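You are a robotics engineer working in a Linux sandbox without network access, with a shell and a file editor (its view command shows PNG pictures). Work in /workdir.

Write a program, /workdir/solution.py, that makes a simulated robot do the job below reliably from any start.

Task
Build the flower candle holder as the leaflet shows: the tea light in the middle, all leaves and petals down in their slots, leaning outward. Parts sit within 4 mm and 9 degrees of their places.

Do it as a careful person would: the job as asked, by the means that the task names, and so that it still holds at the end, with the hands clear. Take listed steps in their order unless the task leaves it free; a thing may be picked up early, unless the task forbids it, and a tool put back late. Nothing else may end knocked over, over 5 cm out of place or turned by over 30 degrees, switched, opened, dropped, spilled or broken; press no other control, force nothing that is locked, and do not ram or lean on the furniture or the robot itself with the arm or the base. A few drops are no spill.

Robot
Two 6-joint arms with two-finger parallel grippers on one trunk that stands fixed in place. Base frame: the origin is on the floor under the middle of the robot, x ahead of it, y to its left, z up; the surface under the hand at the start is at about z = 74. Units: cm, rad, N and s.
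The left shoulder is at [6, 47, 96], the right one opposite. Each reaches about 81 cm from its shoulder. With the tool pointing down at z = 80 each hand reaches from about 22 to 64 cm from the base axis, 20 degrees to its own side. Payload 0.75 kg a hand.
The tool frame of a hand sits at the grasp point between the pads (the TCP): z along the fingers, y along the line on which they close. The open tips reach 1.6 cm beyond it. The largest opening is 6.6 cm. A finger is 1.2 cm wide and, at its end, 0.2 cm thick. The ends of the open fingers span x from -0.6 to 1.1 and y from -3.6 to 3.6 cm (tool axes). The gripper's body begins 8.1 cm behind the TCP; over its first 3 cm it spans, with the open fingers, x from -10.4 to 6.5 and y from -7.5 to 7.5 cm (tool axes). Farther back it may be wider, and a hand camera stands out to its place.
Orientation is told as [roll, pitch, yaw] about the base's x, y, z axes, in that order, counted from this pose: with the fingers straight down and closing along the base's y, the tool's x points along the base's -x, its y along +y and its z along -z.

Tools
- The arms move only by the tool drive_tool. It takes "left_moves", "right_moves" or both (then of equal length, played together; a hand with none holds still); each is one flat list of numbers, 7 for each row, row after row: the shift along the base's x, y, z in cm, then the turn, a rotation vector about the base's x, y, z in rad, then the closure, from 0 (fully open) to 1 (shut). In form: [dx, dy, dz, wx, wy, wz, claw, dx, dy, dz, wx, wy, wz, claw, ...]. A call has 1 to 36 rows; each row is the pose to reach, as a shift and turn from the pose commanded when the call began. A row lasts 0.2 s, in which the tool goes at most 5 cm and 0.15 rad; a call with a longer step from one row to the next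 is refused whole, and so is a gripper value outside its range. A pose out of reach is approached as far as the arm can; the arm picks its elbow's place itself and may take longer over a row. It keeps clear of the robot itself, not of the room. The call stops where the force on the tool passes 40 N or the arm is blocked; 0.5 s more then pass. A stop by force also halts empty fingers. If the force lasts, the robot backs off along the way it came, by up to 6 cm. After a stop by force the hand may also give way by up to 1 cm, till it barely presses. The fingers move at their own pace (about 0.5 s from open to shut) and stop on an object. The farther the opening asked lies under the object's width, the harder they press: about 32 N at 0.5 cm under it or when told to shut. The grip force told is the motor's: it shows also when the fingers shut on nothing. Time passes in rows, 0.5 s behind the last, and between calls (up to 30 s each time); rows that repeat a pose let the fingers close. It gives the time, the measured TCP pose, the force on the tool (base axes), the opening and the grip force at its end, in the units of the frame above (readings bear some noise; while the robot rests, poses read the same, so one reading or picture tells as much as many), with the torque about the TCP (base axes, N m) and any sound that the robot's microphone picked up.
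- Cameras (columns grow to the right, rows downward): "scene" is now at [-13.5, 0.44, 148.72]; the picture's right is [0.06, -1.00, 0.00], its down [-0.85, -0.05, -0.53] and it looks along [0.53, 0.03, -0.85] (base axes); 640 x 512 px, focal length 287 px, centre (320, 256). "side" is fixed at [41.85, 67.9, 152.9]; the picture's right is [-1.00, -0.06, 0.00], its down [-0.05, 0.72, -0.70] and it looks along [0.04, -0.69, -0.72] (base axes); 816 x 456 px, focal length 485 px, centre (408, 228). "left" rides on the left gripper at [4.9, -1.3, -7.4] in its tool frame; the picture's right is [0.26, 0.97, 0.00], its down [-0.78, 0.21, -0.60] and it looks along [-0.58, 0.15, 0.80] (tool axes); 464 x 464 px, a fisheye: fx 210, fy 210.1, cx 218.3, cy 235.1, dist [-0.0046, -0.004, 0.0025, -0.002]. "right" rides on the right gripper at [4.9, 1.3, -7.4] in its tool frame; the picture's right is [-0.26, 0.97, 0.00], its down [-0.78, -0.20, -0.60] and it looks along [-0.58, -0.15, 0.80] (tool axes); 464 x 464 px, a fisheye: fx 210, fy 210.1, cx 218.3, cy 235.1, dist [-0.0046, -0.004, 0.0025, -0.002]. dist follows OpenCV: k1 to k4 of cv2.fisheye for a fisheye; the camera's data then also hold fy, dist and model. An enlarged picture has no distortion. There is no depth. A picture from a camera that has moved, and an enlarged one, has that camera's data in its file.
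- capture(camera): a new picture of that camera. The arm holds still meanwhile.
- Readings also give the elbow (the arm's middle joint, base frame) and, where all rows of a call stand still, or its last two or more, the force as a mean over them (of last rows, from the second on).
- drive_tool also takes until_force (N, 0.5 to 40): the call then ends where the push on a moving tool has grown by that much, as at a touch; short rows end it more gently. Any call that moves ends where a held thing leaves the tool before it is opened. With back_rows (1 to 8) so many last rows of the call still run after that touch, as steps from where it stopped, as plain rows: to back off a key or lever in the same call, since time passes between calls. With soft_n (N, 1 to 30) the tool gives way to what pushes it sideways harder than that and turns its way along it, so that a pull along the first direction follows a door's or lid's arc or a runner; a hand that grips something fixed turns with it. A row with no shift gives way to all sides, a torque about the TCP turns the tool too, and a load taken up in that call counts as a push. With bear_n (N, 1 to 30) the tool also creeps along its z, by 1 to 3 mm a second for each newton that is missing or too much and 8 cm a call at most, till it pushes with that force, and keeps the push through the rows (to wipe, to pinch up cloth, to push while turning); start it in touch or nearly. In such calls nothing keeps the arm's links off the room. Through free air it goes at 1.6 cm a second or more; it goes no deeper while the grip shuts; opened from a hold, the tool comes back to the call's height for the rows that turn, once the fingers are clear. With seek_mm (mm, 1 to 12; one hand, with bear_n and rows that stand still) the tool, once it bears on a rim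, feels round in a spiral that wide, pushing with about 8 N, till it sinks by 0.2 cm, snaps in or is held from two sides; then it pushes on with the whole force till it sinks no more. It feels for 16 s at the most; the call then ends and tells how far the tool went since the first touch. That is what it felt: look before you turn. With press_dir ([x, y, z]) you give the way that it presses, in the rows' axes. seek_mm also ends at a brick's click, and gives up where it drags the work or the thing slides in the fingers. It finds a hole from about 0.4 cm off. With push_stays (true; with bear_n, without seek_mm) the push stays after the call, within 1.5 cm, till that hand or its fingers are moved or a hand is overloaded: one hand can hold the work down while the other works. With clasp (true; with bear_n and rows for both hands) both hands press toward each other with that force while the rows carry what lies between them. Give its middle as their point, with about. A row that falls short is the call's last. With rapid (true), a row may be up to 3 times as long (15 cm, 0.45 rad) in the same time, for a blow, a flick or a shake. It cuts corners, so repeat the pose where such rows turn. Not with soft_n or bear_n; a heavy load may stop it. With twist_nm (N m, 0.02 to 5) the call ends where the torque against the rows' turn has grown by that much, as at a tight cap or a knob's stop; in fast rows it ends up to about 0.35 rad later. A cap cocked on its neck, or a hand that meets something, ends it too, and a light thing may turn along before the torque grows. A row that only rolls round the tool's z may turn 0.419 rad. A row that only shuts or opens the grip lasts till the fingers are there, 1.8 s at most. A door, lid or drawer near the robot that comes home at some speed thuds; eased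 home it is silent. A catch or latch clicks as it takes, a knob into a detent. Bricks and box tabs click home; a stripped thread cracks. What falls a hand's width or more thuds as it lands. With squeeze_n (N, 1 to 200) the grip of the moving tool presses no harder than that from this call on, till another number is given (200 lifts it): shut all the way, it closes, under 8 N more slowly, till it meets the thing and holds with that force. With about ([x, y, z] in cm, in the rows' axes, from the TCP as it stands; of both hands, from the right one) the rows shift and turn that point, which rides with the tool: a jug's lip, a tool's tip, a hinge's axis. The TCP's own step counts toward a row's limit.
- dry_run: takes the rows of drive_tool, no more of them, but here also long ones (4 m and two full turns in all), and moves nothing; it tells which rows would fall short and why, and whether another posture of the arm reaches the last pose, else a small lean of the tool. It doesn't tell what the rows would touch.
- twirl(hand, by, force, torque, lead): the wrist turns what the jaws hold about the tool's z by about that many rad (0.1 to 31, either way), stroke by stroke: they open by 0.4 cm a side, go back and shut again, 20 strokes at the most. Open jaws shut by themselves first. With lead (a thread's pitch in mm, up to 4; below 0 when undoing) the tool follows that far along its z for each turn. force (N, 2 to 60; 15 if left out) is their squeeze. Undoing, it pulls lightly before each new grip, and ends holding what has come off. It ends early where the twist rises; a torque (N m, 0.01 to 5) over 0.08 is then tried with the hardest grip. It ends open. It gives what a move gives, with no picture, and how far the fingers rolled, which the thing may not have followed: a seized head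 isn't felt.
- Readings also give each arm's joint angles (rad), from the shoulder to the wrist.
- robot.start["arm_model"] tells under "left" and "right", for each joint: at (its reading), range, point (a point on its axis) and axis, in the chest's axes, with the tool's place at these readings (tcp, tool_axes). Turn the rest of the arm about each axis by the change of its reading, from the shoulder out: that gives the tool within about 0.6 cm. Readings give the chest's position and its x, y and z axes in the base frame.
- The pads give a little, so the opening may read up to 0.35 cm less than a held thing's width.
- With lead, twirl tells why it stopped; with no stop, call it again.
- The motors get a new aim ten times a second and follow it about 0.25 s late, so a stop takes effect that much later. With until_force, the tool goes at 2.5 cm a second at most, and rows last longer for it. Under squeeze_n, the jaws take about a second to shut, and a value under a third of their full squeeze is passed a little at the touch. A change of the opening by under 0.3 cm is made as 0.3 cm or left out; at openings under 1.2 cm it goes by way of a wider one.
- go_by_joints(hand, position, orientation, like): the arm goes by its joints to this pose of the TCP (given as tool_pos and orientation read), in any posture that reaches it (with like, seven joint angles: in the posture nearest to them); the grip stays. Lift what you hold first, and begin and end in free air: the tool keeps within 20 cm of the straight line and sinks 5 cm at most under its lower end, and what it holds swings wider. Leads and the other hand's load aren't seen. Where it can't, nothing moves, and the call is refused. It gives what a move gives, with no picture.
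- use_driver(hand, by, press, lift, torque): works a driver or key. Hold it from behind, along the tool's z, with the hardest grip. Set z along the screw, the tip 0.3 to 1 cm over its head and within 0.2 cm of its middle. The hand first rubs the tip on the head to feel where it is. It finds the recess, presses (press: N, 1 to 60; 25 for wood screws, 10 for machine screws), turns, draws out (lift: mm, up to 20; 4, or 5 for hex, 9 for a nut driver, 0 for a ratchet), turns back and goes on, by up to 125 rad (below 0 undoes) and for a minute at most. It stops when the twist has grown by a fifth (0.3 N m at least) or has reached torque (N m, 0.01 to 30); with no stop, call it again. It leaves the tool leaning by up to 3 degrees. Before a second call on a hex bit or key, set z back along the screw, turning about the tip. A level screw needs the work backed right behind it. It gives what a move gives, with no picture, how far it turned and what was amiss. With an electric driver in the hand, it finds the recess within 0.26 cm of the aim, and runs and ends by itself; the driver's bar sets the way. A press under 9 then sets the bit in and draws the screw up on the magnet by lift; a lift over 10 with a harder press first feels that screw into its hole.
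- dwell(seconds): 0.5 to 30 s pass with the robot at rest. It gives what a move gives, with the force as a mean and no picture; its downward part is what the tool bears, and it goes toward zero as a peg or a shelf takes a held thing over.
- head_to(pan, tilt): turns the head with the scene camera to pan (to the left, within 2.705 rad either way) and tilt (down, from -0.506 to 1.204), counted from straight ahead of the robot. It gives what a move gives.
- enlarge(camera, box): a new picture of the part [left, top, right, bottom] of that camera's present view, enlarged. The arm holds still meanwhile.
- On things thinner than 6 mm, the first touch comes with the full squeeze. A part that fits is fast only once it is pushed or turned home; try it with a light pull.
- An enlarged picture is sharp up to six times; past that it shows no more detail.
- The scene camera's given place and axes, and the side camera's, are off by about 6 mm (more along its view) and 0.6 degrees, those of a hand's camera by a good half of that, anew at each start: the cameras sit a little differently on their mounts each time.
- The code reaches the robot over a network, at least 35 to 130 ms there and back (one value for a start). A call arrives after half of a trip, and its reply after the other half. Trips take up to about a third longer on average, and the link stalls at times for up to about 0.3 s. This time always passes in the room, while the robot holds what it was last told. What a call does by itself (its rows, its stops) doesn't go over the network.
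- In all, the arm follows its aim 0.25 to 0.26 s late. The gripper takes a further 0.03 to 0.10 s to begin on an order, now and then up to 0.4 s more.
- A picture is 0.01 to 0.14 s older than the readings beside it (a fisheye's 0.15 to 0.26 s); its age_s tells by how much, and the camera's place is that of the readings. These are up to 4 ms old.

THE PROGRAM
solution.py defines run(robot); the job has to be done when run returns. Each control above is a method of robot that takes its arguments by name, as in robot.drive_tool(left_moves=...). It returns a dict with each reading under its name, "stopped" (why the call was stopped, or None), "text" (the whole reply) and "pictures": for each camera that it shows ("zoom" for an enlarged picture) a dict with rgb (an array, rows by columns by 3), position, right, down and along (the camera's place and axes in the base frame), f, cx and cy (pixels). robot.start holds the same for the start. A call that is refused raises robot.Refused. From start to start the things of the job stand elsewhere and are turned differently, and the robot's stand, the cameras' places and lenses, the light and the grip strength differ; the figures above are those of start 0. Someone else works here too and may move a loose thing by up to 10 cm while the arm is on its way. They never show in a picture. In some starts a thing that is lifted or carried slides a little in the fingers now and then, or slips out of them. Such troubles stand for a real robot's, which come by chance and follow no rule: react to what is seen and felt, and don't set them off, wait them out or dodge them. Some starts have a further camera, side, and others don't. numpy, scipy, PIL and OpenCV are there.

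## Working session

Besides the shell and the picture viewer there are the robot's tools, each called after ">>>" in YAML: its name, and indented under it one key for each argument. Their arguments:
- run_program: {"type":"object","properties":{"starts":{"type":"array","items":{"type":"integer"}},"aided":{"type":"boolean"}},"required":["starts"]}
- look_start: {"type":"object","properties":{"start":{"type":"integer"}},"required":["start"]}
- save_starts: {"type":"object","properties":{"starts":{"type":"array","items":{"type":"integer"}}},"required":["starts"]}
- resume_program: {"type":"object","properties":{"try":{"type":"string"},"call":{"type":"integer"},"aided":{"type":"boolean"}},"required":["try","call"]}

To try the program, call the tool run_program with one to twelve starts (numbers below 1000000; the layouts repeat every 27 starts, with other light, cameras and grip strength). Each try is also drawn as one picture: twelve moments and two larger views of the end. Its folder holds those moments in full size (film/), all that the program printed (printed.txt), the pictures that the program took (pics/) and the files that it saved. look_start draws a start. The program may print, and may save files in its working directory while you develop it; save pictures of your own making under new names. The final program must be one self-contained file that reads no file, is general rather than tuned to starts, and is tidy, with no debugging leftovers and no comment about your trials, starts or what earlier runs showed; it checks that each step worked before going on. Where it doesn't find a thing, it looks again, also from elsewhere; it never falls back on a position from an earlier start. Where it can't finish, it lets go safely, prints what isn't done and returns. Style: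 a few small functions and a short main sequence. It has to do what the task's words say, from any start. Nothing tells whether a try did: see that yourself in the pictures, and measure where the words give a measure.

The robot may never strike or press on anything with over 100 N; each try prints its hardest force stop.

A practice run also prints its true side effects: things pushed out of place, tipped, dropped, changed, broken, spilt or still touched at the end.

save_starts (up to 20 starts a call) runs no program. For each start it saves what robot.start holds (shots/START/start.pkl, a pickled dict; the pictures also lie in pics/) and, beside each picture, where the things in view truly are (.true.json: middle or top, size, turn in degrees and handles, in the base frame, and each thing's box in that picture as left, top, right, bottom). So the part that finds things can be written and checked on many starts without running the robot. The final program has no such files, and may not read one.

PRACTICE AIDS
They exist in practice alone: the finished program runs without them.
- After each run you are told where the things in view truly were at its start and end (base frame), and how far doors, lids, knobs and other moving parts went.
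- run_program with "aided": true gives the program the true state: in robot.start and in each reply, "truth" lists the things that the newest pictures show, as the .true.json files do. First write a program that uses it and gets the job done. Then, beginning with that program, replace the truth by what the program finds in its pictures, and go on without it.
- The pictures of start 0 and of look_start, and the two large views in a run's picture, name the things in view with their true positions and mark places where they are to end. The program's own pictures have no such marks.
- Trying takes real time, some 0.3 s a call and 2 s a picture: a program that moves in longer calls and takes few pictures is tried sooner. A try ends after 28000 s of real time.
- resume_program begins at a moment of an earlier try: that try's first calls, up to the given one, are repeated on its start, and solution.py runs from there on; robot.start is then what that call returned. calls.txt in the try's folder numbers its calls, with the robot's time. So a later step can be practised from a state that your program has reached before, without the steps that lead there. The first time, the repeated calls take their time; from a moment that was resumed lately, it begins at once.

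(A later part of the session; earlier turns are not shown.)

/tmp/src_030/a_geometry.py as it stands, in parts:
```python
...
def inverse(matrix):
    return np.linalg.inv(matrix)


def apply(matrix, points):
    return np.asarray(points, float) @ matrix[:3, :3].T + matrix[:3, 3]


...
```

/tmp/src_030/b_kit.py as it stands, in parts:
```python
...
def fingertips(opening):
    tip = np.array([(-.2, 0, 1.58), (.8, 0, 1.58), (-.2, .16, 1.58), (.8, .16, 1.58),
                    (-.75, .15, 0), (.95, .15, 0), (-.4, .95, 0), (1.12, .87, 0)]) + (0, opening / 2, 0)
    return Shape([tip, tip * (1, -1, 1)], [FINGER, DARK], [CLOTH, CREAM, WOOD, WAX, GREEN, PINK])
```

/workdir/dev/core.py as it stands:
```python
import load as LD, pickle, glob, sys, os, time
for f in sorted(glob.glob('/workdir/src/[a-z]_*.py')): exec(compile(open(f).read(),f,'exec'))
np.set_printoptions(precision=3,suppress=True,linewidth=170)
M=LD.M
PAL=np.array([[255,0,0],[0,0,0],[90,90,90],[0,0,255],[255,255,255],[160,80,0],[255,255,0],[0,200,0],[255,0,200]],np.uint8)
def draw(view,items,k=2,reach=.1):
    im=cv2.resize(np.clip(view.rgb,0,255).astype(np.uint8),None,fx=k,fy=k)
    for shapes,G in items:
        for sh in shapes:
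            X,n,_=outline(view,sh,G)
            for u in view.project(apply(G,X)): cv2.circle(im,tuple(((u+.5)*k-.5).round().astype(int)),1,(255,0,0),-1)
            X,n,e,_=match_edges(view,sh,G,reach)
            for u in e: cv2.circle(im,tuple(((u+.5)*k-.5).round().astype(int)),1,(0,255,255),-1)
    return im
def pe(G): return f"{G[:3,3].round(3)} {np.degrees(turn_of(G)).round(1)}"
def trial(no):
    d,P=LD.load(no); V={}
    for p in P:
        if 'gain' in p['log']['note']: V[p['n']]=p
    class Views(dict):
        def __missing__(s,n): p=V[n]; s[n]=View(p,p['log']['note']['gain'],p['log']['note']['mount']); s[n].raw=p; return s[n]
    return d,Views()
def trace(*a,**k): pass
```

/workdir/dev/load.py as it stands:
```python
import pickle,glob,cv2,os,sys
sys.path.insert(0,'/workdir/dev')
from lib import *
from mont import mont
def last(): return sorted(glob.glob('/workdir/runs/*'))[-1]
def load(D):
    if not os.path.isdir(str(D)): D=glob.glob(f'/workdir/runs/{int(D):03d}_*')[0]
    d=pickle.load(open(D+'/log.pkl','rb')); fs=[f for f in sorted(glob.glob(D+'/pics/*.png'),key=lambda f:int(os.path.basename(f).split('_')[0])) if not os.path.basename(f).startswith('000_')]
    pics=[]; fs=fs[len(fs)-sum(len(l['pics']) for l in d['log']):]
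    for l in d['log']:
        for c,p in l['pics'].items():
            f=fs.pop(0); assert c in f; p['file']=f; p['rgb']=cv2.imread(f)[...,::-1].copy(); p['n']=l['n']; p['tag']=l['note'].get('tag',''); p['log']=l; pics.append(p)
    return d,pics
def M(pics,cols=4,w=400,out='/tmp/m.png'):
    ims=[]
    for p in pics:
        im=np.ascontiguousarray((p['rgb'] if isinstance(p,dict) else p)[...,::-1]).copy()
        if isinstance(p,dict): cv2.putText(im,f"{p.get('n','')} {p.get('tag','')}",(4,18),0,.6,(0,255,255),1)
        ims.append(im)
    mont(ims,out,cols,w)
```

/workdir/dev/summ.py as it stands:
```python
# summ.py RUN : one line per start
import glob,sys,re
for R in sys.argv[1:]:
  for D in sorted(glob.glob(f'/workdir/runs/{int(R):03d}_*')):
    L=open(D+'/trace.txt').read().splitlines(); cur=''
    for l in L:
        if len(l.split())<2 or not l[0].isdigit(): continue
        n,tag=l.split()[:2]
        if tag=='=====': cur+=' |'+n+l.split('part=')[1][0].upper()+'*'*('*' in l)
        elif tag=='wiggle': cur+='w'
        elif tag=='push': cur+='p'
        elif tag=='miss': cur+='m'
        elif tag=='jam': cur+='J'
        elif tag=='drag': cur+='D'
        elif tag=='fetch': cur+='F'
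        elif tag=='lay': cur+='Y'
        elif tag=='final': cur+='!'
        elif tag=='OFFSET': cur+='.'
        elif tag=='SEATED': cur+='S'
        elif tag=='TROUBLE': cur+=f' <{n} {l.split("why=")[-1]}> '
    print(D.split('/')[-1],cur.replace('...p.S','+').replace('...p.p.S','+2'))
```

>>> run_program:
  starts: [10,9,2,3]
  aided: true

```text
start 10: the program ran to its end; ended at 700 s after 506 calls; force stops 0; side effects: none; picture: runs/031_start10/film.png
truly, at the start (base frame, cm): flower base middle [47.2, -1.7, 75.2], turned -55.0 degrees; yellow tea light middle [46.3, 13.7, 74.7], turned -117.0 degrees; clay leaf middle [47.3, 38.4, 77.0], turned -116.0 degrees; clay leaf middle [43.8, 31.2, 77.0], turned -116.0 degrees; clay leaf middle [40.3, 24.0, 77.0], turned -116.0 degrees; clay leaf middle [53.7, 30.9, 77.0], turned -116.0 degrees; clay leaf middle [50.2, 23.7, 77.0], turned -116.0 degrees; clay petal middle [33.8, -25.1, 77.8], turned -53.0 degrees; clay petal middle [38.6, -31.4, 77.9], turned -53.0 degrees; clay petal middle [43.5, -37.8, 77.8], turned -53.0 degrees; clay petal middle [43.4, -22.8, 77.8], turned -53.0 degrees; clay petal middle [48.2, -29.2, 77.8], turned -53.0 degrees; petal stand middle [40.5, -30.0, 74.9], turned -53.0 degrees; leaf stand middle [45.8, 30.3, 74.9], turned -116.0 degrees
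truly, at the end (base frame, cm): flower base middle [33.3, 0.8, 75.2], turned -51.0 degrees; yellow tea light middle [33.4, 0.7, 76.4], turned -122.0 degrees; clay leaf middle [35.3, 7.7, 77.6], turned -15.0 degrees; clay leaf middle [27.3, 4.7, 77.6], turned 57.0 degrees; clay leaf middle [40.5, 1.1, 77.6], turned -87.0 degrees; clay leaf middle [35.9, -5.9, 77.6], turned -159.0 degrees; clay leaf middle [27.8, -3.7, 77.6], turned 129.0 degrees; clay petal middle [31.9, -4.3, 78.5], turned 165.0 degrees; clay petal middle [28.1, 0.5, 78.5], turned 93.0 degrees; clay petal middle [37.7, -2.1, 78.5], turned -123.0 degrees; clay petal middle [31.5, 5.7, 78.5], turned 21.0 degrees; clay petal middle [37.4, 4.1, 78.4], turned -51.0 degrees; petal stand middle [40.9, -29.8, 74.9], turned -52.0 degrees; leaf stand middle [46.3, 30.2, 74.9], turned -116.0 degrees; leaflet middle [69.8, 32.6, 87.3], turned -88.0 degrees
calls 506 pictures 182 clock [699.9] cpu 25

start 9: the program ran to its end; ended at 828 s after 544 calls; force stops 1, the hardest at 44 N; side effects: none; picture: runs/031_start9/film.png
truly, at the start (base frame, cm): flower base middle [50.1, -2.8, 75.2], turned -73.0 degrees; yellow tea light middle [52.0, 9.3, 74.7], turned -111.0 degrees; clay leaf middle [39.1, 37.2, 77.0], turned -84.0 degrees; clay leaf middle [40.0, 29.3, 77.0], turned -84.0 degrees; clay leaf middle [40.9, 21.3, 77.0], turned -84.0 degrees; clay leaf middle [48.5, 34.3, 77.0], turned -84.0 degrees; clay leaf middle [49.4, 26.3, 77.0], turned -84.0 degrees; clay petal middle [62.3, -20.2, 77.8], turned -119.0 degrees; clay petal middle [58.5, -27.2, 77.9], turned -119.0 degrees; clay petal middle [54.6, -34.2, 77.8], turned -119.0 degrees; clay petal middle [68.3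, -28.1, 77.8], turned -119.0 degrees; clay petal middle [64.4, -35.0, 77.8], turned -119.0 degrees; leaf stand middle [42.2, 29.5, 74.9], turned -84.0 degrees
truly, at the end (base frame, cm): flower base middle [34.2, -0.4, 75.2], turned -68.0 degrees; yellow tea light middle [34.3, -0.4, 76.4], turned -129.0 degrees; clay leaf middle [29.6, 5.1, 77.6], turned 40.0 degrees; clay leaf middle [41.2, -2.1, 77.6], turned -104.0 degrees; clay leaf middle [34.7, -7.5, 77.6], turned -176.0 degrees; clay leaf middle [38.1, 5.7, 77.6], turned -32.0 degrees; clay leaf middle [27.6, -3.1, 77.6], turned 112.0 degrees; clay petal middle [37.6, -4.4, 78.5], turned -140.0 degrees; clay petal middle [31.4, -4.8, 78.5], turned 148.0 degrees; clay petal middle [39.1, 1.6, 78.4], turned -68.0 degrees; clay petal middle [33.8, 4.9, 78.5], turned 4.0 degrees; clay petal middle [29.1, 0.9, 78.5], turned 76.0 degrees; leaf stand middle [42.4, 29.6, 74.9], turned -85.0 degrees; petal stand middle [60.1, -28.3, 74.9], turned -119.0 degrees
104 !! [] stopped in row 30 (left hand): the force on the tool passed its limit at 44 N (the readings are from after the stop); the commanded pose is now the measured one
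calls 544 pictures 197 clock [827.7] cpu 26

start 2: the program ran to its end; ended at 1483 s after 871 calls; force stops 0; side effects: none; picture: runs/031_start2/film.png
truly, at the start (base frame, cm): flower base middle [48.2, -3.1, 75.2], turned -61.0 degrees; yellow tea light middle [51.2, 13.3, 74.7], turned -68.0 degrees; clay leaf middle [46.7, 36.4, 77.0], turned -98.0 degrees; clay leaf middle [45.5, 28.5, 77.0], turned -98.0 degrees; clay leaf middle [44.4, 20.6, 77.0], turned -98.0 degrees; clay leaf middle [55.0, 31.2, 77.0], turned -98.0 degrees; clay leaf middle [53.9, 23.3, 77.0], turned -98.0 degrees; clay petal middle [46.6, -18.0, 77.8], turned -80.0 degrees; clay petal middle [47.9, -25.9, 77.9], turned -80.0 degrees; clay petal middle [49.3, -33.8, 77.8], turned -80.0 degrees; clay petal middle [56.1, -20.4, 77.8], turned -80.0 degrees; clay petal middle [57.5, -28.3, 77.8], turned -80.0 degrees; leaf stand middle [47.7, 28.2, 74.9], turned -98.0 degrees; petal stand middle [50.3, -25.5, 74.9], turned -80.0 degrees
truly, at the end (base frame, cm): flower base middle [34.7, 0.0, 75.2], turned -63.0 degrees; yellow tea light middle [34.7, 0.0, 76.4], turned -53.0 degrees; clay leaf middle [29.6, 5.1, 77.6], turned 45.0 degrees; clay leaf middle [35.8, -7.1, 77.6], turned -171.0 degrees; clay leaf middle [28.3, -3.2, 77.6], turned 117.0 degrees; clay leaf middle [37.9, 6.4, 77.6], turned -27.0 degrees; clay leaf middle [41.7, -1.1, 77.6], turned -99.0 degrees; clay petal middle [38.3, -3.7, 78.5], turned -135.0 degrees; clay petal middle [33.8, 5.2, 78.5], turned 9.0 degrees; clay petal middle [39.3, 2.4, 78.4], turned -63.0 degrees; clay petal middle [29.5, 0.9, 78.5], turned 81.0 degrees; clay petal middle [32.3, -4.6, 78.5], turned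 153.0 degrees; leaf stand middle [47.5, 28.0, 74.9], turned -98.0 degrees; petal stand middle [50.1, -25.6, 74.9], turned -80.0 degrees; leaflet middle [74.1, 39.9, 87.3], turned -77.0 degrees
431 !! [] stopped in row 8 (right hand): the held thing left the tool; the commanded pose is now the measured one
527 !! [] stopped in row 13 (right hand): the held thing left the tool; the commanded pose is now the measured one
calls 871 pictures 264 clock [1483.4] cpu 99

start 3: the program ran to its end; ended at 840 s after 573 calls; force stops 0; side effects: none; picture: runs/031_start3/film.png
truly, at the start (base frame, cm): flower base middle [48.8, -1.0, 75.2], turned -85.0 degrees; yellow tea light middle [38.7, 14.0, 74.7], turned -107.0 degrees; clay leaf middle [52.0, 40.8, 77.0], turned -118.0 degrees; clay leaf middle [48.2, 33.8, 77.0], turned -118.0 degrees; clay leaf middle [44.4, 26.7, 77.0], turned -118.0 degrees; clay leaf middle [58.0, 33.0, 77.0], turned -118.0 degrees; clay leaf middle [54.2, 26.0, 77.0], turned -118.0 degrees; clay petal middle [61.5, -14.1, 77.8], turned -127.0 degrees; clay petal middle [56.6, -20.5, 77.9], turned -127.0 degrees; clay petal middle [51.7, -26.8, 77.8], turned -127.0 degrees; clay petal middle [66.2, -22.8, 77.8], turned -127.0 degrees; clay petal middle [61.3, -29.1, 77.8], turned -127.0 degrees; petal stand middle [58.5, -21.9, 74.9], turned -127.0 degrees; leaf stand middle [50.2, 32.7, 74.9], turned -118.0 degrees
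truly, at the end (base frame, cm): flower base middle [34.5, 0.4, 75.2], turned -86.0 degrees; yellow tea light middle [34.5, 0.3, 76.4], turned -126.0 degrees; clay leaf middle [27.3, -0.1, 77.6], turned 94.0 degrees; clay leaf middle [32.8, -6.6, 77.6], turned 166.0 degrees; clay leaf middle [39.9, 5.0, 77.6], turned -50.0 degrees; clay leaf middle [31.7, 7.0, 77.6], turned 22.0 degrees; clay leaf middle [40.6, -3.4, 77.6], turned -122.0 degrees; clay petal middle [35.7, 5.5, 78.5], turned -14.0 degrees; clay petal middle [39.7, 0.7, 78.5], turned -86.0 degrees; clay petal middle [30.4, -3.0, 78.5], turned 130.0 degrees; clay petal middle [36.5, -4.5, 78.5], turned -158.0 degrees; clay petal middle [30.0, 3.2, 78.5], turned 58.0 degrees; leaf stand middle [50.3, 32.7, 74.9], turned -118.0 degrees; petal stand middle [58.2, -21.7, 74.9], turned -127.0 degrees
101 !! [] stopped in row 25 (left hand): the held thing left the tool; the commanded pose is now the measured one
calls 573 pictures 196 clock [839.7] cpu 34
```

```bash
cd /workdir/dev; python summ.py 31; grep -h final ../runs/031*/trace.txt; awk '$1>=74 && $1<=125' ../runs/031_start9/trace.txt | cut -c1-170
```

```text
031_start10  |20T*D+ |80L+ |120L+ |160L+ |202L+ |246L...w.p.S |290P+ |332P+ |376PJ+2 |423P+ |463P+!!!
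031_start2  |20T*D...m..p.S |88L...w.p.S |134L+ |178L+ |224L...m..p.S |273L+ |317P...m..m..p.S |373P+ |413P <431 right arm stopped: stopped in row 8 (right hand): the held thing left the tool; the comman>  |442P*FY |473P*+ |512P <527 right arm stopped: stopped in row 13 (right hand): the held thing left the tool; the comma>  <546 no petal at [44. -9.]>  <565 no petal at [44. -9.]>  <584 no petal at [44. -9.]>  <603 no petal at [44. -9.]>  <622 no petal at [44. -9.]>  <641 no petal at [44. -9.]>  <660 no petal at [44. -9.]>  <679 no petal at [44. -9.]>  <698 no petal at [44. -9.]>  |712P*FY |742P*FY |779P*+ |820P...m..p.S!!!
031_start3  |20T*D...m..p.S |86L <101 left arm stopped: stopped in row 25 (left hand): the held thing left the tool; the command>  |111L*FY |143L*+ |182L+ |224L+ |266L+ |310L+ |350P+ |391P+ |435P+ |477P...w.p.S |525P+!!!
031_start9  |20T*D...m..w.m..p.p.p.pS <108 left arm stopped: stopped in row 30 (left hand): the force on the tool passed its limit at>  |114L+ |158L+ |200L+ |242L+ |282L...w.p.S |326P+ |366P+ |412P+ |452P...w.p.S |498P+!!!
502 final  shows=[1.]
502 final  shows=[0.83 0.87 0.9  0.4  0.93]
502 final  shows=[1.   1.   1.   0.73 1.  ]
866 final  shows=[1.]
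866 final  shows=[0.9  0.97 0.27 0.9  0.47]
866 final  shows=[1.  1.  0.7 0.9 1. ]
568 final  shows=[0.83]
568 final  shows=[0.97 0.93 0.4  0.93 0.7 ]
568 final  shows=[0.9 1.  1.  0.8 1. ]
539 final  shows=[0.83]
539 final  shows=[0.97 0.9  0.37 0.63 0.7 ]
539 final  shows=[1.   1.   0.87 0.93 1.  ]
76   track  share=1.00 rel=[-0.   -0.01  0.01] [ 0.   0.1 -0. ]
76   held  share=1.00 tries=1 rel=[ 0.02 -0.   -0.06] [ 0.4 -1.   0. ]
76 OFFSET [0.02 0.08 0.67] [ 0.2 -0.9 -0.2] end=[ 0.05  0.09 -0.98]
76 wiggle 
80   track  share=0.99 rel=[ 0.01 -0.21 -0.  ] [-0.  -0.   0.2]
80   held  share=1.00 tries=1 rel=[ 0.04  0.   -0.03] [ 1.2 -4.2  0. ]
80 OFFSET [0.01 0.04 0.56] [ 1.2 -5.3 -1.1] end=[ 0.16  0.08 -1.08]
80 miss 
84   track  share=1.00 rel=[0.06 0.03 0.  ] [-0.   0.   0.1]
84   held  share=1.00 tries=1 rel=[ 0.01 -0.01  0.03] [ 0.2 -0.   0. ]
84 OFFSET [-0.27 -0.05  1.34] [-0.2  0.5 -0.2] end=[-0.29 -0.05 -0.31]
87   track  share=0.99 rel=[-0.02  0.02 -0.  ] [-0.  -0.  -0.1]
87   held  share=0.97 tries=1 rel=[-0.02  0.02 -0.04] [ 0.1  0.2 -0. ]
87 OFFSET [-0.13 -0.03  0.38] [-0.   0.2 -0.1] end=[-0.14 -0.03 -1.27]
87 push  force=1
91   track  share=0.99 rel=[ 0.05 -0.14 -0.02] [0.1 0.  0. ]
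91   held  share=0.99 tries=1 rel=[0.01 0.01 0.02] [0.2 0.3 0. ]
91 OFFSET [-0.03 -0.03  0.39] [-0.3  0.1 -0.3] end=[-0.04 -0.04 -1.26]
91 push  force=2.50
96   track  share=0.99 rel=[ 0.06 -0.34  0.03] [-0.2 -0.   0.1]
96   held  share=1.00 tries=1 rel=[-0.03 -0.02 -0.  ] [ 0.4 -0.  -0.1]
96 OFFSET [-0.06 -0.04  0.4 ] [ 0.3 -0.6 -0.3] end=[-0.04 -0.03 -1.25]
96 push  force=4
101   track  share=0.99 rel=[ 0.14 -0.38 -0.03] [-0.  -0.   0.4]
101   held  share=0.99 tries=1 rel=[ 0.    0.02 -0.04] [0.3 0.3 0. ]
101 OFFSET [-0.06 -0.04  0.4 ] [-0.  -0.2 -0.4] end=[-0.05 -0.04 -1.25]
101 push  force=6
108   track  share=0.99 rel=[ 0.22 -0.3   0.02] [ 0.2 -0.   0.3]
108 SEATED [-0.02  0.03 -0.02] [-0.1 -0.6 -0. ] share=1.00
108 TROUBLE  why=left arm stopped: stopped in row 30 (left hand): the force on the tool passed its limit at
114 survey  base=[33.   -1.25 76.4 ] stock=[0, 5, 5] strays=[[[47.0, 21.0]], 0, 0]
114 =====  part=leaf cost=1.14 number=1
118 loose [37.04 36.96 75.98] [0.6 3.2 4.3] share=0.91 moved=[1.47 1.23 0.18]
121 loose [36.91 36.9  75.88] [-0.1  3.1  3.9] share=0.93 moved=[-0.12 -0.06 -0.09]
123 loose [36.93 36.88 75.8 ] [1.4 2.3 4.1] share=0.95 moved=[ 0.02 -0.02 -0.08]
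125 loose [36.92 36.81 75.83] [0.9 2.2 4.2] share=0.96 moved=[-0.01 -0.06  0.03]
125 grip [-0.01  0.1  -0.02] [-0.3  0.   0.2]
```

```bash
cd /workdir/dev; awk '$1>=420 && $1<=790' ../runs/031_start2/trace.txt | grep -v "track\|held \|loose\|laying\|down\|lift" | cut -c1-190
```

```text
422 grip [-0.13  0.03 -0.02] [-0.2 -0.5 -0.4]
423 shut  width=4.83
430 base [34.53  0.35 76.44] [ 1.6 -2.1 28.4] share=0.78 moved=[ 0.38  0.16 -0.15] yaw=0.00
438 survey  base=[34.5 -1.5 76.4] stock=[0, 0, 2] strays=[[[21.0, -42.0], [40.0, 1.0]], 0, [[27.0, -8.0]]]
442 lying [26.02 -3.25 74.96] [ 37.8  50.  -62.6] share=0.94 tilt=59.23 roll=2.16 low=73.95
442 =====  part=petal* cost=16.00 number=0 ready=True
442 fetch  cost=16.00 width=5.00 lean=3.00 slope=2.30 roll=0.00 flip=False
452 grip [ 0.02 -0.07  0.14] [-0.   0.4 -0. ]
453 shut  width=4.80
454 lay [ 31. -24.  74.] [0. 0. 0.] lean=2.70 steps=1 first=2.70 last=2.70 again=-28
466   laid  z=-0.08 snap=None
473 lying [ 27.01 -24.    74.61] [ 1.8 55.6 -0. ] share=0.97 tilt=55.62 roll=1.57 low=73.75
473 =====  part=petal* cost=0.16 number=0 ready=True
483 grip [-0.14  0.03 -0.05] [-0.1 -0.2  0.1]
484 shut  width=4.80
489 base [34.05  1.15 76.65] [ 2.4 -1.4 27.6] share=0.55 moved=[-0.4   0.91  0.26] yaw=-2.00
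492 OFFSET [ 0.03 -0.14  2.62] [ 0.1  0.6 -0.2] end=[ 0.01 -0.14  1.32]
495 OFFSET [ 0.16 -0.07  1.93] [-0.1 -0.2  0. ] end=[ 0.16 -0.08  0.63]
498 OFFSET [-0.05  0.04  0.96] [ 0.2  0.6 -0.4] end=[-0.06  0.05 -0.33]
498 push  force=1
502 OFFSET [ 0.03  0.03 -0.01] [-0.3  1.5 -0. ] end=[-0.01  0.02 -1.31]
506 SEATED [0.05 0.01 0.04] [-0.1  4.6 -0.3] share=0.90
512 survey  base=[34.75 -1.   76.4 ] stock=[0, 0, 2] strays=[[[21.0, -43.0], [30.0, -0.0], [34.0, -6.0]], 0, 0]
512 =====  part=petal cost=1.85 number=3
521 grip [-0.05 -0.04  0.06] [-0.9 -0.3 -0.9]
522 shut  width=4.83
533 survey  base=[34.75 -1.   76.4 ] stock=[0, 0, 1] strays=[[[21.0, -36.0], [21.0, -43.0], [30.0, -0.0], [34.0, -6.0], [44.0, -9.0]], 0, [[44.0, -9.0]]]
537 lying [39.94 -6.55 80.87] [146.7 -19.3  38.3] share=0.24 tilt=140.45 roll=22.21 low=77.74
541 lying [38.23 -5.3  77.5 ] [-25.7  80.4 -15.6] share=0.30 tilt=84.10 roll=-27.16 low=74.05
546 lying [44.38 -7.3  75.58] [ -56.6   -7.9 -155.4] share=0.33 tilt=40.02 roll=0.19 low=74.50
546 TROUBLE  why=no petal at [44. -9.]
552 survey  base=[34.75 -1.   76.4 ] stock=[0, 0, 1] strays=[[[21.0, -42.0], [30.0, -0.0], [34.0, -6.0], [44.0, -9.0]], 0, [[44.0, -9.0]]]
556 lying [40.68 -5.47 76.72] [  7.4  40.1 -61.3] share=0.41 tilt=38.75 roll=-13.23 low=75.47
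560 lying [38.25 -5.22 77.86] [-25.4  83.3 -14.6] share=0.34 tilt=86.82 roll=-26.04 low=74.12
565 lying [44.35 -8.17 74.7 ] [ -54.5  -28.3 -157.7] share=0.40 tilt=42.40 roll=14.42 low=73.49
565 TROUBLE  why=no petal at [44. -9.]
571 survey  base=[34.75 -1.   76.4 ] stock=[0, 0, 1] strays=[[[21.0, -41.0], [30.0, -0.0], [34.0, -6.0], [44.0, -9.0]], 0, [[44.0, -9.0]]]
575 lying [40.16 -5.69 76.71] [  4.9  42.9 -52.5] share=0.34 tilt=41.59 roll=-13.73 low=75.50
579 lying [38.24 -5.27 77.95] [-24.5  83.1 -14.4] share=0.34 tilt=86.35 roll=-25.33 low=74.25
584 lying [44.32 -8.15 74.6 ] [ -54.8  -27.6 -157.6] share=0.41 tilt=42.35 roll=13.91 low=73.40
584 TROUBLE  why=no petal at [44. -9.]
590 survey  base=[34.75 -1.   76.4 ] stock=[0, 0, 1] strays=[[[21.0, -42.0], [30.0, -0.0], [34.0, -6.0], [44.0, -9.0]], 0, [[44.0, -9.0]]]
594 lying [39.59 -6.35 76.91] [  1.3  43.7 -37.8] share=0.32 tilt=42.87 roll=-12.24 low=75.73
598 lying [38.04 -5.53 76.69] [-24.7  76.  -16.5] share=0.28 tilt=79.57 roll=-27.43 low=73.70
603 lying [41.88 -3.4  76.69] [ 36.8  35.1 -43.5] share=0.28 tilt=49.56 roll=17.35 low=75.55
603 TROUBLE  why=no petal at [44. -9.]
609 survey  base=[34.75 -1.   76.4 ] stock=[0, 0, 1] strays=[[[21.0, -43.0], [30.0, -0.0], [34.0, -6.0], [44.0, -9.0]], 0, [[44.0, -9.0]]]
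613 lying [40.04 -5.43 76.88] [  2.7  51.2 -58.2] share=0.30 tilt=48.88 roll=-20.75 low=75.70
617 lying [38.02 -5.3  77.26] [-23.1  79.3 -14.1] share=0.31 tilt=82.35 roll=-24.59 low=73.94
622 lying [44.19 -8.09 74.63] [ -56.5  -26.5 -157.9] share=0.42 tilt=42.94 roll=13.28 low=73.44
622 TROUBLE  why=no petal at [44. -9.]
628 survey  base=[34.75 -1.   76.4 ] stock=[0, 0, 1] strays=[[[21.0, -41.0], [30.0, -0.0], [34.0, -6.0], [44.0, -9.0]], 0, [[44.0, -9.0]]]
632 lying [40.2  -6.23 76.98] [  7.4  36.1 -40.9] share=0.36 tilt=36.08 roll=-5.61 low=75.79
636 lying [38.02 -5.18 77.43] [-26.4  75.8 -22.1] share=0.24 tilt=79.70 roll=-31.88 low=74.50
641 lying [44.29 -7.96 74.32] [ -55.8  -24.6 -156.8] share=0.44 tilt=42.30 roll=11.67 low=73.13
641 TROUBLE  why=no petal at [44. -9.]
647 survey  base=[34.75 -1.   76.4 ] stock=[0, 0, 1] strays=[[[21.0, -43.0], [30.0, -0.0], [34.0, -6.0], [44.0, -9.0]], 0, [[44.0, -9.0]]]
651 lying [42.55 -8.19 75.04] [ 37.3 -26.   73.4] share=0.26 tilt=42.20 roll=11.05 low=73.86
655 lying [38.1  -5.41 77.25] [-23.9  80.6 -14.2] share=0.31 tilt=83.83 roll=-25.07 low=73.79
660 lying [41.85 -3.51 76.84] [ 36.5  33.9 -39.8] share=0.28 tilt=48.73 roll=19.17 low=75.67
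660 TROUBLE  why=no petal at [44. -9.]
666 survey  base=[34.75 -1.   76.4 ] stock=[0, 0, 1] strays=[[[21.0, -39.0], [30.0, -0.0], [34.0, -6.0], [44.0, -9.0]], 0, [[44.0, -9.0]]]
670 lying [39.88 -6.08 76.84] [  4.7  41.2 -42.9] share=0.37 tilt=40.42 roll=-10.19 low=75.64
674 lying [38.12 -5.39 77.41] [-24.4  80.3 -16.5] share=0.30 tilt=83.55 roll=-26.83 low=74.01
679 lying [41.82 -3.25 76.79] [ 37.6  37.  -45.5] share=0.29 tilt=51.21 roll=16.23 low=75.69
679 TROUBLE  why=no petal at [44. -9.]
685 survey  base=[34.75 -1.   76.4 ] stock=[0, 0, 1] strays=[[[21.0, -34.0], [21.0, -42.0], [30.0, -0.0], [34.0, -6.0], [44.0, -9.0]], 0, [[44.0, -9.0]]]
689 lying [39.62 -6.15 76.77] [  0.9  45.7 -43.2] share=0.30 tilt=44.56 roll=-14.99 low=75.59
693 lying [38.17 -5.22 77.87] [-25.   82.2 -16.3] share=0.31 tilt=85.52 roll=-26.94 low=74.28
698 lying [43.87 -6.3  74.52] [ -57.1   15.2 -154.7] share=0.43 tilt=41.48 roll=-14.77 low=73.29
698 TROUBLE  why=no petal at [44. -9.]
704 survey  base=[34.75 -1.   76.4 ] stock=[0, 0, 1] strays=[[[21.0, -43.0], [30.0, -0.0], [34.0, -6.0], [44.0, -9.0]], 0, [[44.0, -9.0]]]
708 lying [39.93 -6.04 76.77] [  3.1  42.  -45.2] share=0.35 tilt=40.99 roll=-12.58 low=75.56
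712 lying [44.64 -7.99 75.86] [ -44.7 -128.3  -22.6] share=0.63 tilt=133.89 roll=2.78 low=74.09
712 =====  part=petal* cost=inf number=2 ready=False
712 fetch  cost=20.37 width=1.60 lean=163.00 slope=15.96 roll=12.00 flip=False
720 grip [0.15 0.04 0.11] [0.4 0.2 0.2]
721 shut  width=1.50
722 lay [ 31. -24.  74.] [ -0.  -0. -90.] lean=163.00 steps=1 first=-2.00 last=-2.00 again=-35
735   laid  z=-0.32 snap=None
742 lying [ 31.28 -27.81  75.62] [-100.6  -96.9  -43.5] share=0.94 tilt=132.02 roll=-1.22 low=74.01
742 =====  part=petal* cost=inf number=2 ready=False
742 fetch  cost=9.51 width=1.60 lean=139.00 slope=31.99 roll=0.00 flip=False
750 grip [ 0.03  0.14 -0.05] [0.1 0.  0.4]
751 shut  width=1.50
752 lay [ 31. -28.  74.] [  0.   0. 105.] lean=139.00 steps=10 first=67.00 last=43.00 again=-28
772   laid  z=-0.16 snap=None
779 lying [ 33.04 -31.25  74.88] [-53.1  38.2  94.8] share=0.94 tilt=57.31 roll=-1.60 low=74.05
779 =====  part=petal* cost=2.22 number=2 ready=True
```

```bash
cd /workdir/dev; cat show.py | head -30; python show.py /workdir/runs/031_start2 533 537 541 546 708 712 537c 541c; python - <<'EOF'
from core import *
d,V=trial('/workdir/runs/031_start9')
for n in (75,79,86,90,95,100,108):
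    for m in (n,n+1):
        T=d['log'][m-1]['reply'].get('truth')
        if T:
            T=T['things'] if isinstance(T,dict) else T
            print(m,[(t['centre'],t.get('tilt')) for t in T if 'light' in t['name']], d['log'][m-1]['reply'].get('left_force'))
d,V=trial('/workdir/runs/031_start2')
for m in (533,708,712):
    T=d['log'][m-1]['reply'].get('truth');T=T['things'] if isinstance(T,dict) else T
    print(m,[t for t in T if 'clay petal' in t['name'] and t['centre'][2]<77.5])
EOF
```

```text
# show.py run n1 n2 ... (c suffix: classes too)
from core import *
d,V=trial(sys.argv[1] if not sys.argv[1].isdigit() else int(sys.argv[1])); out=[]
for a in sys.argv[2:]:
    n=int(a.rstrip('cr')); v=V[n]
    N=[x for x in d['notes'] if x['view'] in(n,n-1) and x['shapes'] and (x['view']==n or v.focal>600)] if 'r' not in a else []
    im=draw(v,[([Shape(*s) for s in x['shapes']],x.get('pose',x['G'])) for x in N],reach=.05); cv2.putText(im,str(n),(5,30),0,1,(255,255,0),2); out.append(im)
    if 'c' in a: out.append(cv2.resize(PAL[v.classes],None,fx=2,fy=2,interpolation=0))
k=min(len(out),4 if len(out)>6 or len(out)==4 else 3); M(out,k,min(560,1600//k))
75 [([33.8, 0.7, 77.1], 1)] None
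76 [([33.8, 0.7, 77.1], 1)] None
79 [([33.9, 0.5, 77.0], 5)] None
80 [([33.9, 0.5, 77.0], 5)] None
86 [([33.7, 0.7, 76.9], 1)] None
87 [([33.7, 0.7, 76.9], 1)] None
90 [([33.8, 0.5, 76.9], 0)] None
91 [([33.8, 0.5, 76.9], 0)] None
95 [([34.0, 0.2, 76.8], 1)] None
96 [([34.0, 0.2, 76.8], 1)] None
100 [([34.2, -0.1, 76.9], 1)] None
101 [([34.2, -0.1, 76.9], 1)] None
108 [([34.4, -0.3, 76.4], 0)] None
109 [([34.4, -0.3, 76.4], 0)] [3.2, -6.2, 1.8]
533 [{'name': 'clay petal', 'centre': [42.2, -7.0, 75.5], 'size': [5.0, 4.5, 6.9], 'yaw': -128.0, 'tilt': 133, 'foot_top_z': [71.5, 79.5]}]
708 [{'name': 'clay petal', 'centre': [42.2, -7.0, 75.5], 'size': [5.0, 4.5, 6.9], 'yaw': -128.0, 'tilt': 133, 'foot_top_z': [71.5, 79.5]}]
712 [{'name': 'clay petal', 'centre': [42.2, -7.0, 75.5], 'size': [5.0, 4.5, 6.9], 'yaw': -128.0, 'tilt': 133, 'foot_top_z': [71.5, 79.5]}]
```

View /tmp/m.png

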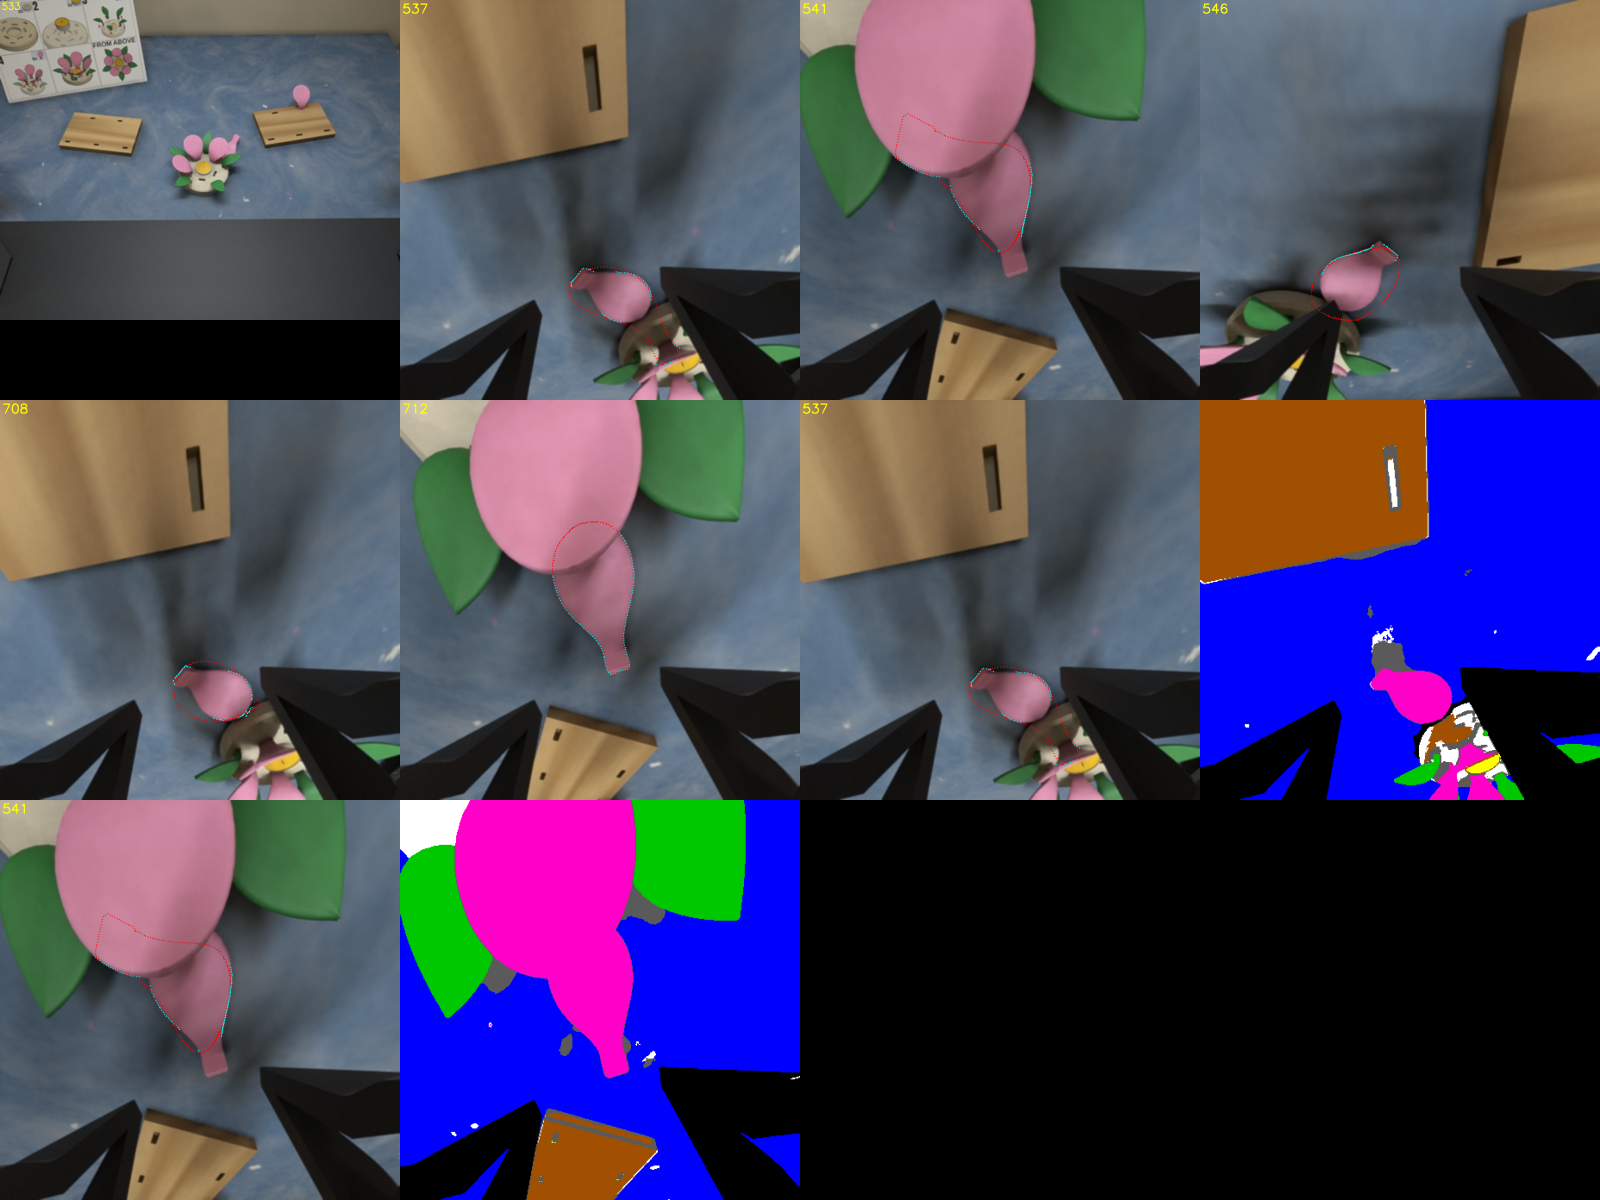

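```bash
cd /workdir/dev; cat tly.py; grep -c lying ../runs/0{23,25,26,27,28,29,30,31}*/trace.txt; python - <<'EOF'
from core import *
d,V=trial('/workdir/runs/031_start9')
print([ (n['n'],n.get('pitch'),n.get('azimuth')) for n in d['notes'] if n['tag']=='take light'])
print([pe(n['G']) for n in d['notes'] if n['tag']=='grip'][0])
for n in d['notes']:
    if n['tag']=='  held' and n['n']<100:
        tool=d['log'][[i for i in range(n['n']) if 'tool' in d['log'][i]['note']][-1]]['note']['tool']
        print(n['n'],apply(inverse(n['pose'])@tool,np.vstack(fingertips(3.7).pieces))[:,2].min().round(2))
EOF
```

```text
from core import *
def resting(part,swing,roll):
    turn=pose(turn=(np.radians(roll),0,0))@swung(swing,(0,0,0))@pose(-part.waist)
    return raised(turn,-apply(turn,np.vstack(part.shape.pieces))[:,2].min())
RESTS={'leaf':[(48,0),(50,49),(50,-49),(-148,0)],'petal':[(57,0),(-138,0)]}
def overlap(view,shape,where):
    mask=outline(view,shape,where)[2]
    template=1.7*mask-0.7*cv2.dilate(mask,np.ones((11,11),np.uint8))
    return np.sum(template*np.isin(view.classes,shape.inside))
def see_lying(view,part,near,K=8):
    starts=[slide_onto(view,part.shape,upright((*near[:2],TABLE_TOP),np.radians(yaw))@resting(part,*r),3) for r in RESTS[part.name] for yaw in range(0,360,15)]
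    starts.sort(key=lambda w:-overlap(view,part.shape,w))
    fits=[fit([view],[part.shape],w,(10,10,10,1.5,1.5,1.5),(.8,.6,.4,.3,.2,.1,.05),part.waist) for w in starts[:K]]
    return [(w,s,overlap(view,part.shape,w)) for w,s in fits]
if __name__=='__main__':
  rng=np.random.default_rng(0)
  for r in (25,26,27):
    d,V=trial(r)
    for x in d['notes']:
        if x['tag']!='view' or 'clay' not in x['truth']['name']: continue
        part=LEAF if 'leaf' in x['truth']['name'] else PETAL
        if part is PETAL and r!=25: continue
        t=time.time(); F=see_lying(V[x['view']],part,np.array(x['truth']['centre'])+rng.normal(0,.7,3))
        top=max(f[2] for f in F)
        F.sort(key=lambda f:-f[1]-f[2]/top)
        tilt=lambda w:np.degrees(np.arccos(w[2,2]))
        o=[f for f in F if np.linalg.norm(turn_of(inverse(f[0])@F[0][0]))>.4][:1]
        print(r,x['view'],part.name,x['pitch'],'true',x['truth']['tilt'],'|',*[f"tilt {tilt(w):.0f} roll {np.degrees(np.arcsin(w[2,1])):.0f} low {apply(w,np.vstack(part.shape.pieces))[:,2].min():.1f} sh {s:.2f} ov {v/top:.2f} |" for w,s,v in F[:1]+o],f'{time.time()-t:.1f}s')
../runs/023_start0/trace.txt:0
../runs/023_start1/trace.txt:0
../runs/023_start5/trace.txt:0
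../runs/025_start1/trace.txt:0
../runs/026_start0/trace.txt:0
../runs/027_start5/trace.txt:0
../runs/028_start0/trace.txt:6
../runs/029_start0/trace.txt:2
../runs/030_start0/trace.txt:8
../runs/031_start10/trace.txt:1
../runs/031_start2/trace.txt:34
../runs/031_start3/trace.txt:3
../runs/031_start9/trace.txt:1
[(20, 6, np.float64(-39.4255778516718))]
[0.179 0.045 0.525] [0.2 0.2 0.1]
60 -1.34
63 -1.35
66 -1.3
69 -1.29
73 -1.33
76 -1.31
80 -1.29
84 -1.34
87 -1.32
91 -1.35
96 -1.34
```

```bash
cd /workdir/dev; for s in 9 10 2 3; do awk '$1>=16 && $1<=36' ../runs/031_start$s/trace.txt | cut -c1-150; echo; done
```

```text
16 survey  base=[48.75 -3.75 76.4 ] stock=[0, 5, 5] strays=[[[51.0, 8.0]], 0, 0]
20 lying [51.87  9.31 76.16] [-0.8 -1.  10. ] share=1.00 tilt=1.31 roll=-0.88 low=74.47
20 =====  part=tea light* cost=0 number=0 ready=True
20 take light  azimuth=-39.43 pitch=6
23 loose [51.9   9.25 75.9 ] [  1.7  -0.6 -39.4] share=0.96 moved=[ 0.03 -0.06 -0.27]
25 loose [51.94  9.15 75.79] [  0.5  -1.6 -39.4] share=0.99 moved=[ 0.04 -0.1  -0.11]
27 loose [51.87  9.16 75.67] [  0.5  -1.6 -39.4] share=1.00 moved=[-0.07  0.01 -0.12]
29 loose [51.91  9.15 75.68] [  0.6  -1.7 -39.4] share=1.00 moved=[ 0.04 -0.01  0.01]
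29 grip [0.18 0.05 0.53] [0.2 0.2 0.1]
30 shut  width=3.70

16 survey  base=[46.75 -1.75 76.4 ] stock=[0, 5, 5] strays=[[[46.0, 14.0]], 0, 0]
20 lying [46.17 14.07 75.67] [ 1.1 -1.6 10. ] share=0.98 tilt=1.94 roll=0.95 low=73.96
20 =====  part=tea light* cost=0 number=0 ready=True
20 take light  azimuth=-54.34 pitch=6
23 loose [46.14 14.02 75.68] [  3.4  -0.3 -54.3] share=0.92 moved=[-0.03 -0.05  0.01]
25 loose [46.18 13.97 75.58] [  0.8  -0.1 -54.3] share=0.98 moved=[ 0.03 -0.06 -0.1 ]
27 loose [46.16 13.93 75.57] [  1.4  -0.4 -54.3] share=1.00 moved=[-0.02 -0.03 -0.01]
27 grip [0.06 0.09 0.01] [ 0.5  0.2 -0.4]
28 shut  width=3.70
36 base [47.1  -1.96 76.46] [ -0.3   1.5 -34.7] share=1.00 moved=[ 0.35 -0.21  0.06] yaw=-36.00
36 drag  base=[47.1  -1.96 76.46] spot=[33.    0.   76.46] azimuth=48.00 pitch=12

16 survey  base=[48.25 -3.75 76.4 ] stock=[0, 5, 5] strays=[[[52.0, 13.0]], 0, 0]
20 lying [50.8  14.26 75.89] [ 0.5  1.9 50. ] share=1.00 tilt=1.91 roll=1.23 low=74.18
20 =====  part=tea light* cost=0 number=0 ready=True
20 take light  azimuth=-81.17 pitch=6
23 loose [51.18 14.33 76.  ] [ -8.    2.1 -81. ] share=0.94 moved=[0.38 0.07 0.11]
25 loose [51.57 14.12 76.12] [ -5.7   1.6 -81.1] share=0.96 moved=[ 0.4  -0.21  0.12]
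27 loose [51.49 14.17 76.05] [ -5.9  -0.  -81. ] share=1.00 moved=[-0.08  0.05 -0.07]
27 grip [-0.06  0.11 -0.03] [ 0.8  1.3 -0. ]
28 shut  width=3.66
36 base [48.43 -2.27 76.66] [ 0.9 -1.9 27.6] share=0.99 moved=[0.18 1.48 0.26] yaw=26.00
36 drag  base=[48.43 -2.27 76.66] spot=[33.    0.   76.66] azimuth=45.66 pitch=9

16 survey  base=[50.25  0.25 76.4 ] stock=[0, 5, 5] strays=[[[40.0, 15.0]], 0, 0]
20 lying [38.71 14.67 75.51] [ 2.7  0.5 10. ] share=1.00 tilt=2.75 roll=2.74 low=73.78
20 =====  part=tea light* cost=0 number=0 ready=True
20 take light  azimuth=-44.66 pitch=6
23 loose [38.82 14.51 75.66] [  2.9   1.7 -44.7] share=0.93 moved=[ 0.11 -0.16  0.15]
25 loose [38.73 14.51 75.64] [  1.9   1.  -44.7] share=0.98 moved=[-0.09  0.01 -0.02]
25 grip [-0.08  0.08 -0.02] [-0.7  1.2  0.2]
26 shut  width=3.71
34 base [49.06 -1.06 76.39] [-1.7 -1.   5.1] share=1.00 moved=[-1.19 -1.31 -0.01] yaw=4.00
34 drag  base=[49.06 -1.06 76.39] spot=[33.    0.   76.39] azimuth=46.87 pitch=18
36 base [48.86 -0.93 76.32] [-1.6 -1.1  5.5] share=1.00 moved=[-0.19  0.13 -0.08] yaw=0.00
```

```bash
cd /workdir/dev; python - <<'EOF'
from core import *
d,V=trial('/workdir/runs/031_start9')
for l in d['log'][16:32]:
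    if 'cmd' in l['note']:
        n=l['note']; print(l['n'],'q0',n['q0'],'q',n['q'],'cmd-q',((n['cmd']-n['q'])*1000).round(),n['tool'][:3,3],l['reply']['left_force'])
EOF
grep -h "^[0-9]* grip" ../runs/0{24,31}*/trace.txt | python -c "
import sys,re,numpy as np
R=np.array([[float(x) for x in re.findall(r'-?\d+\.\d*',l)] for l in sys.stdin])
np.set_printoptions(precision=2,suppress=True)
print(len(R)); print(np.percentile(R,[0,2,10,50,90,98,100],axis=0))"
```

```text
17 q0 [ 0.056 -0.373  2.554 -0.038  0.606  0.084] q [ 0.056 -0.375  2.555 -0.037  0.604  0.081] cmd-q [ -5. -18.  -5.   7.   1.  -8.] [32.13 48.07 90.21] [2.9, -0.3, -0.9]
18 q0 [ 0.056 -0.375  2.555 -0.037  0.604  0.081] q [-0.71   0.814  0.845  0.001  1.346 -0.   ] cmd-q [  1. -35.  11.  -0.  -9.  -1.] [50.38  8.91 89.79] [2.2, -2.1, 0.0]
19 q0 [-0.71   0.814  0.845  0.001  1.346 -0.   ] q [-0.708  0.873  0.983  0.002  1.147 -0.002] cmd-q [ -1. -25.   1.  -2.  -7.   1.] [50.35  9.1  82.45] [2.9, -1.6, 0.2]
21 q0 [-0.708  0.873  0.983  0.002  1.147 -0.002] q [-0.709  0.873  0.986  0.005  1.142 -0.004] cmd-q [ -0. -24.  -2.  -4.  -2.   3.] [50.38  9.09 82.42] [3.7, -2.6, 0.3]
22 q0 [-0.709  0.873  0.986  0.005  1.142 -0.004] q [-0.686  0.99   0.838 -0.002  1.213 -0.003] cmd-q [ -2. -21. -11.   2.  -1.   3.] [51.93  9.39 80.01] [-2.5, 2.1, -0.1]
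24 q0 [-0.686  0.99   0.838 -0.002  1.213 -0.003] q [-0.698  1.045  0.836  0.031  1.16  -0.017] cmd-q [ -2. -22.  -3.   5.  -8.  -5.] [51.97  9.21 76.88] [-5.9, 5.1, 0.3]
26 q0 [-0.698  1.045  0.836  0.031  1.16  -0.017] q [-0.695  1.042  0.878  0.021  1.107 -0.011] cmd-q [ -1. -35.  -7.  -2.   0.  -2.] [51.87  9.29 75.91] [4.0, -2.1, -2.1]
28 q0 [-0.695  1.042  0.878  0.021  1.107 -0.011] q [-0.695  1.036  0.887  0.019  1.093 -0.011] cmd-q [ -2. -34.  -8.   1.   7.  -5.] [51.94  9.18 75.99] [6.7, -4.6, -1.7]
30 q0 [-0.695  1.036  0.887  0.019  1.093 -0.011] q [-0.695  1.036  0.885  0.019  1.096 -0.011] cmd-q [ -2. -34.  -7.   1.   4.  -4.] [51.91  9.18 76.03] [-0.7, 0.1, 0.5]
31 q0 [-0.695  1.036  0.885  0.019  1.096 -0.011] q [-0.695  0.992  0.874  0.018  1.156 -0.012] cmd-q [ -1. -33.  -2.   1.  -4.   1.] [51.87  9.18 78.89] [-0.5, 0.8, -0.6]
32 q0 [-0.695  0.992  0.874  0.018  1.156 -0.012] q [-0.695  0.881  0.711  0.016  1.433 -0.004] cmd-q [ -2. -19. -23.   1.   5.  -3.] [51.73  9.33 90.02] [-4.1, 4.2, -2.7]
125
[[-0.32 -0.18 -0.28 -1.7  -1.1  -1.4 ]
 [-0.16 -0.16 -0.18 -1.35 -0.9  -0.95]
 [-0.12 -0.11 -0.09 -0.7  -0.6  -0.4 ]
 [ 0.04  0.    0.01  0.    0.    0.  ]
 [ 0.13  0.1   0.13  0.66  0.5   0.2 ]
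 [ 0.21  0.15  0.34  1.26  1.    0.5 ]
 [ 0.23  0.15  0.53  1.8   1.3   1.1 ]]
```

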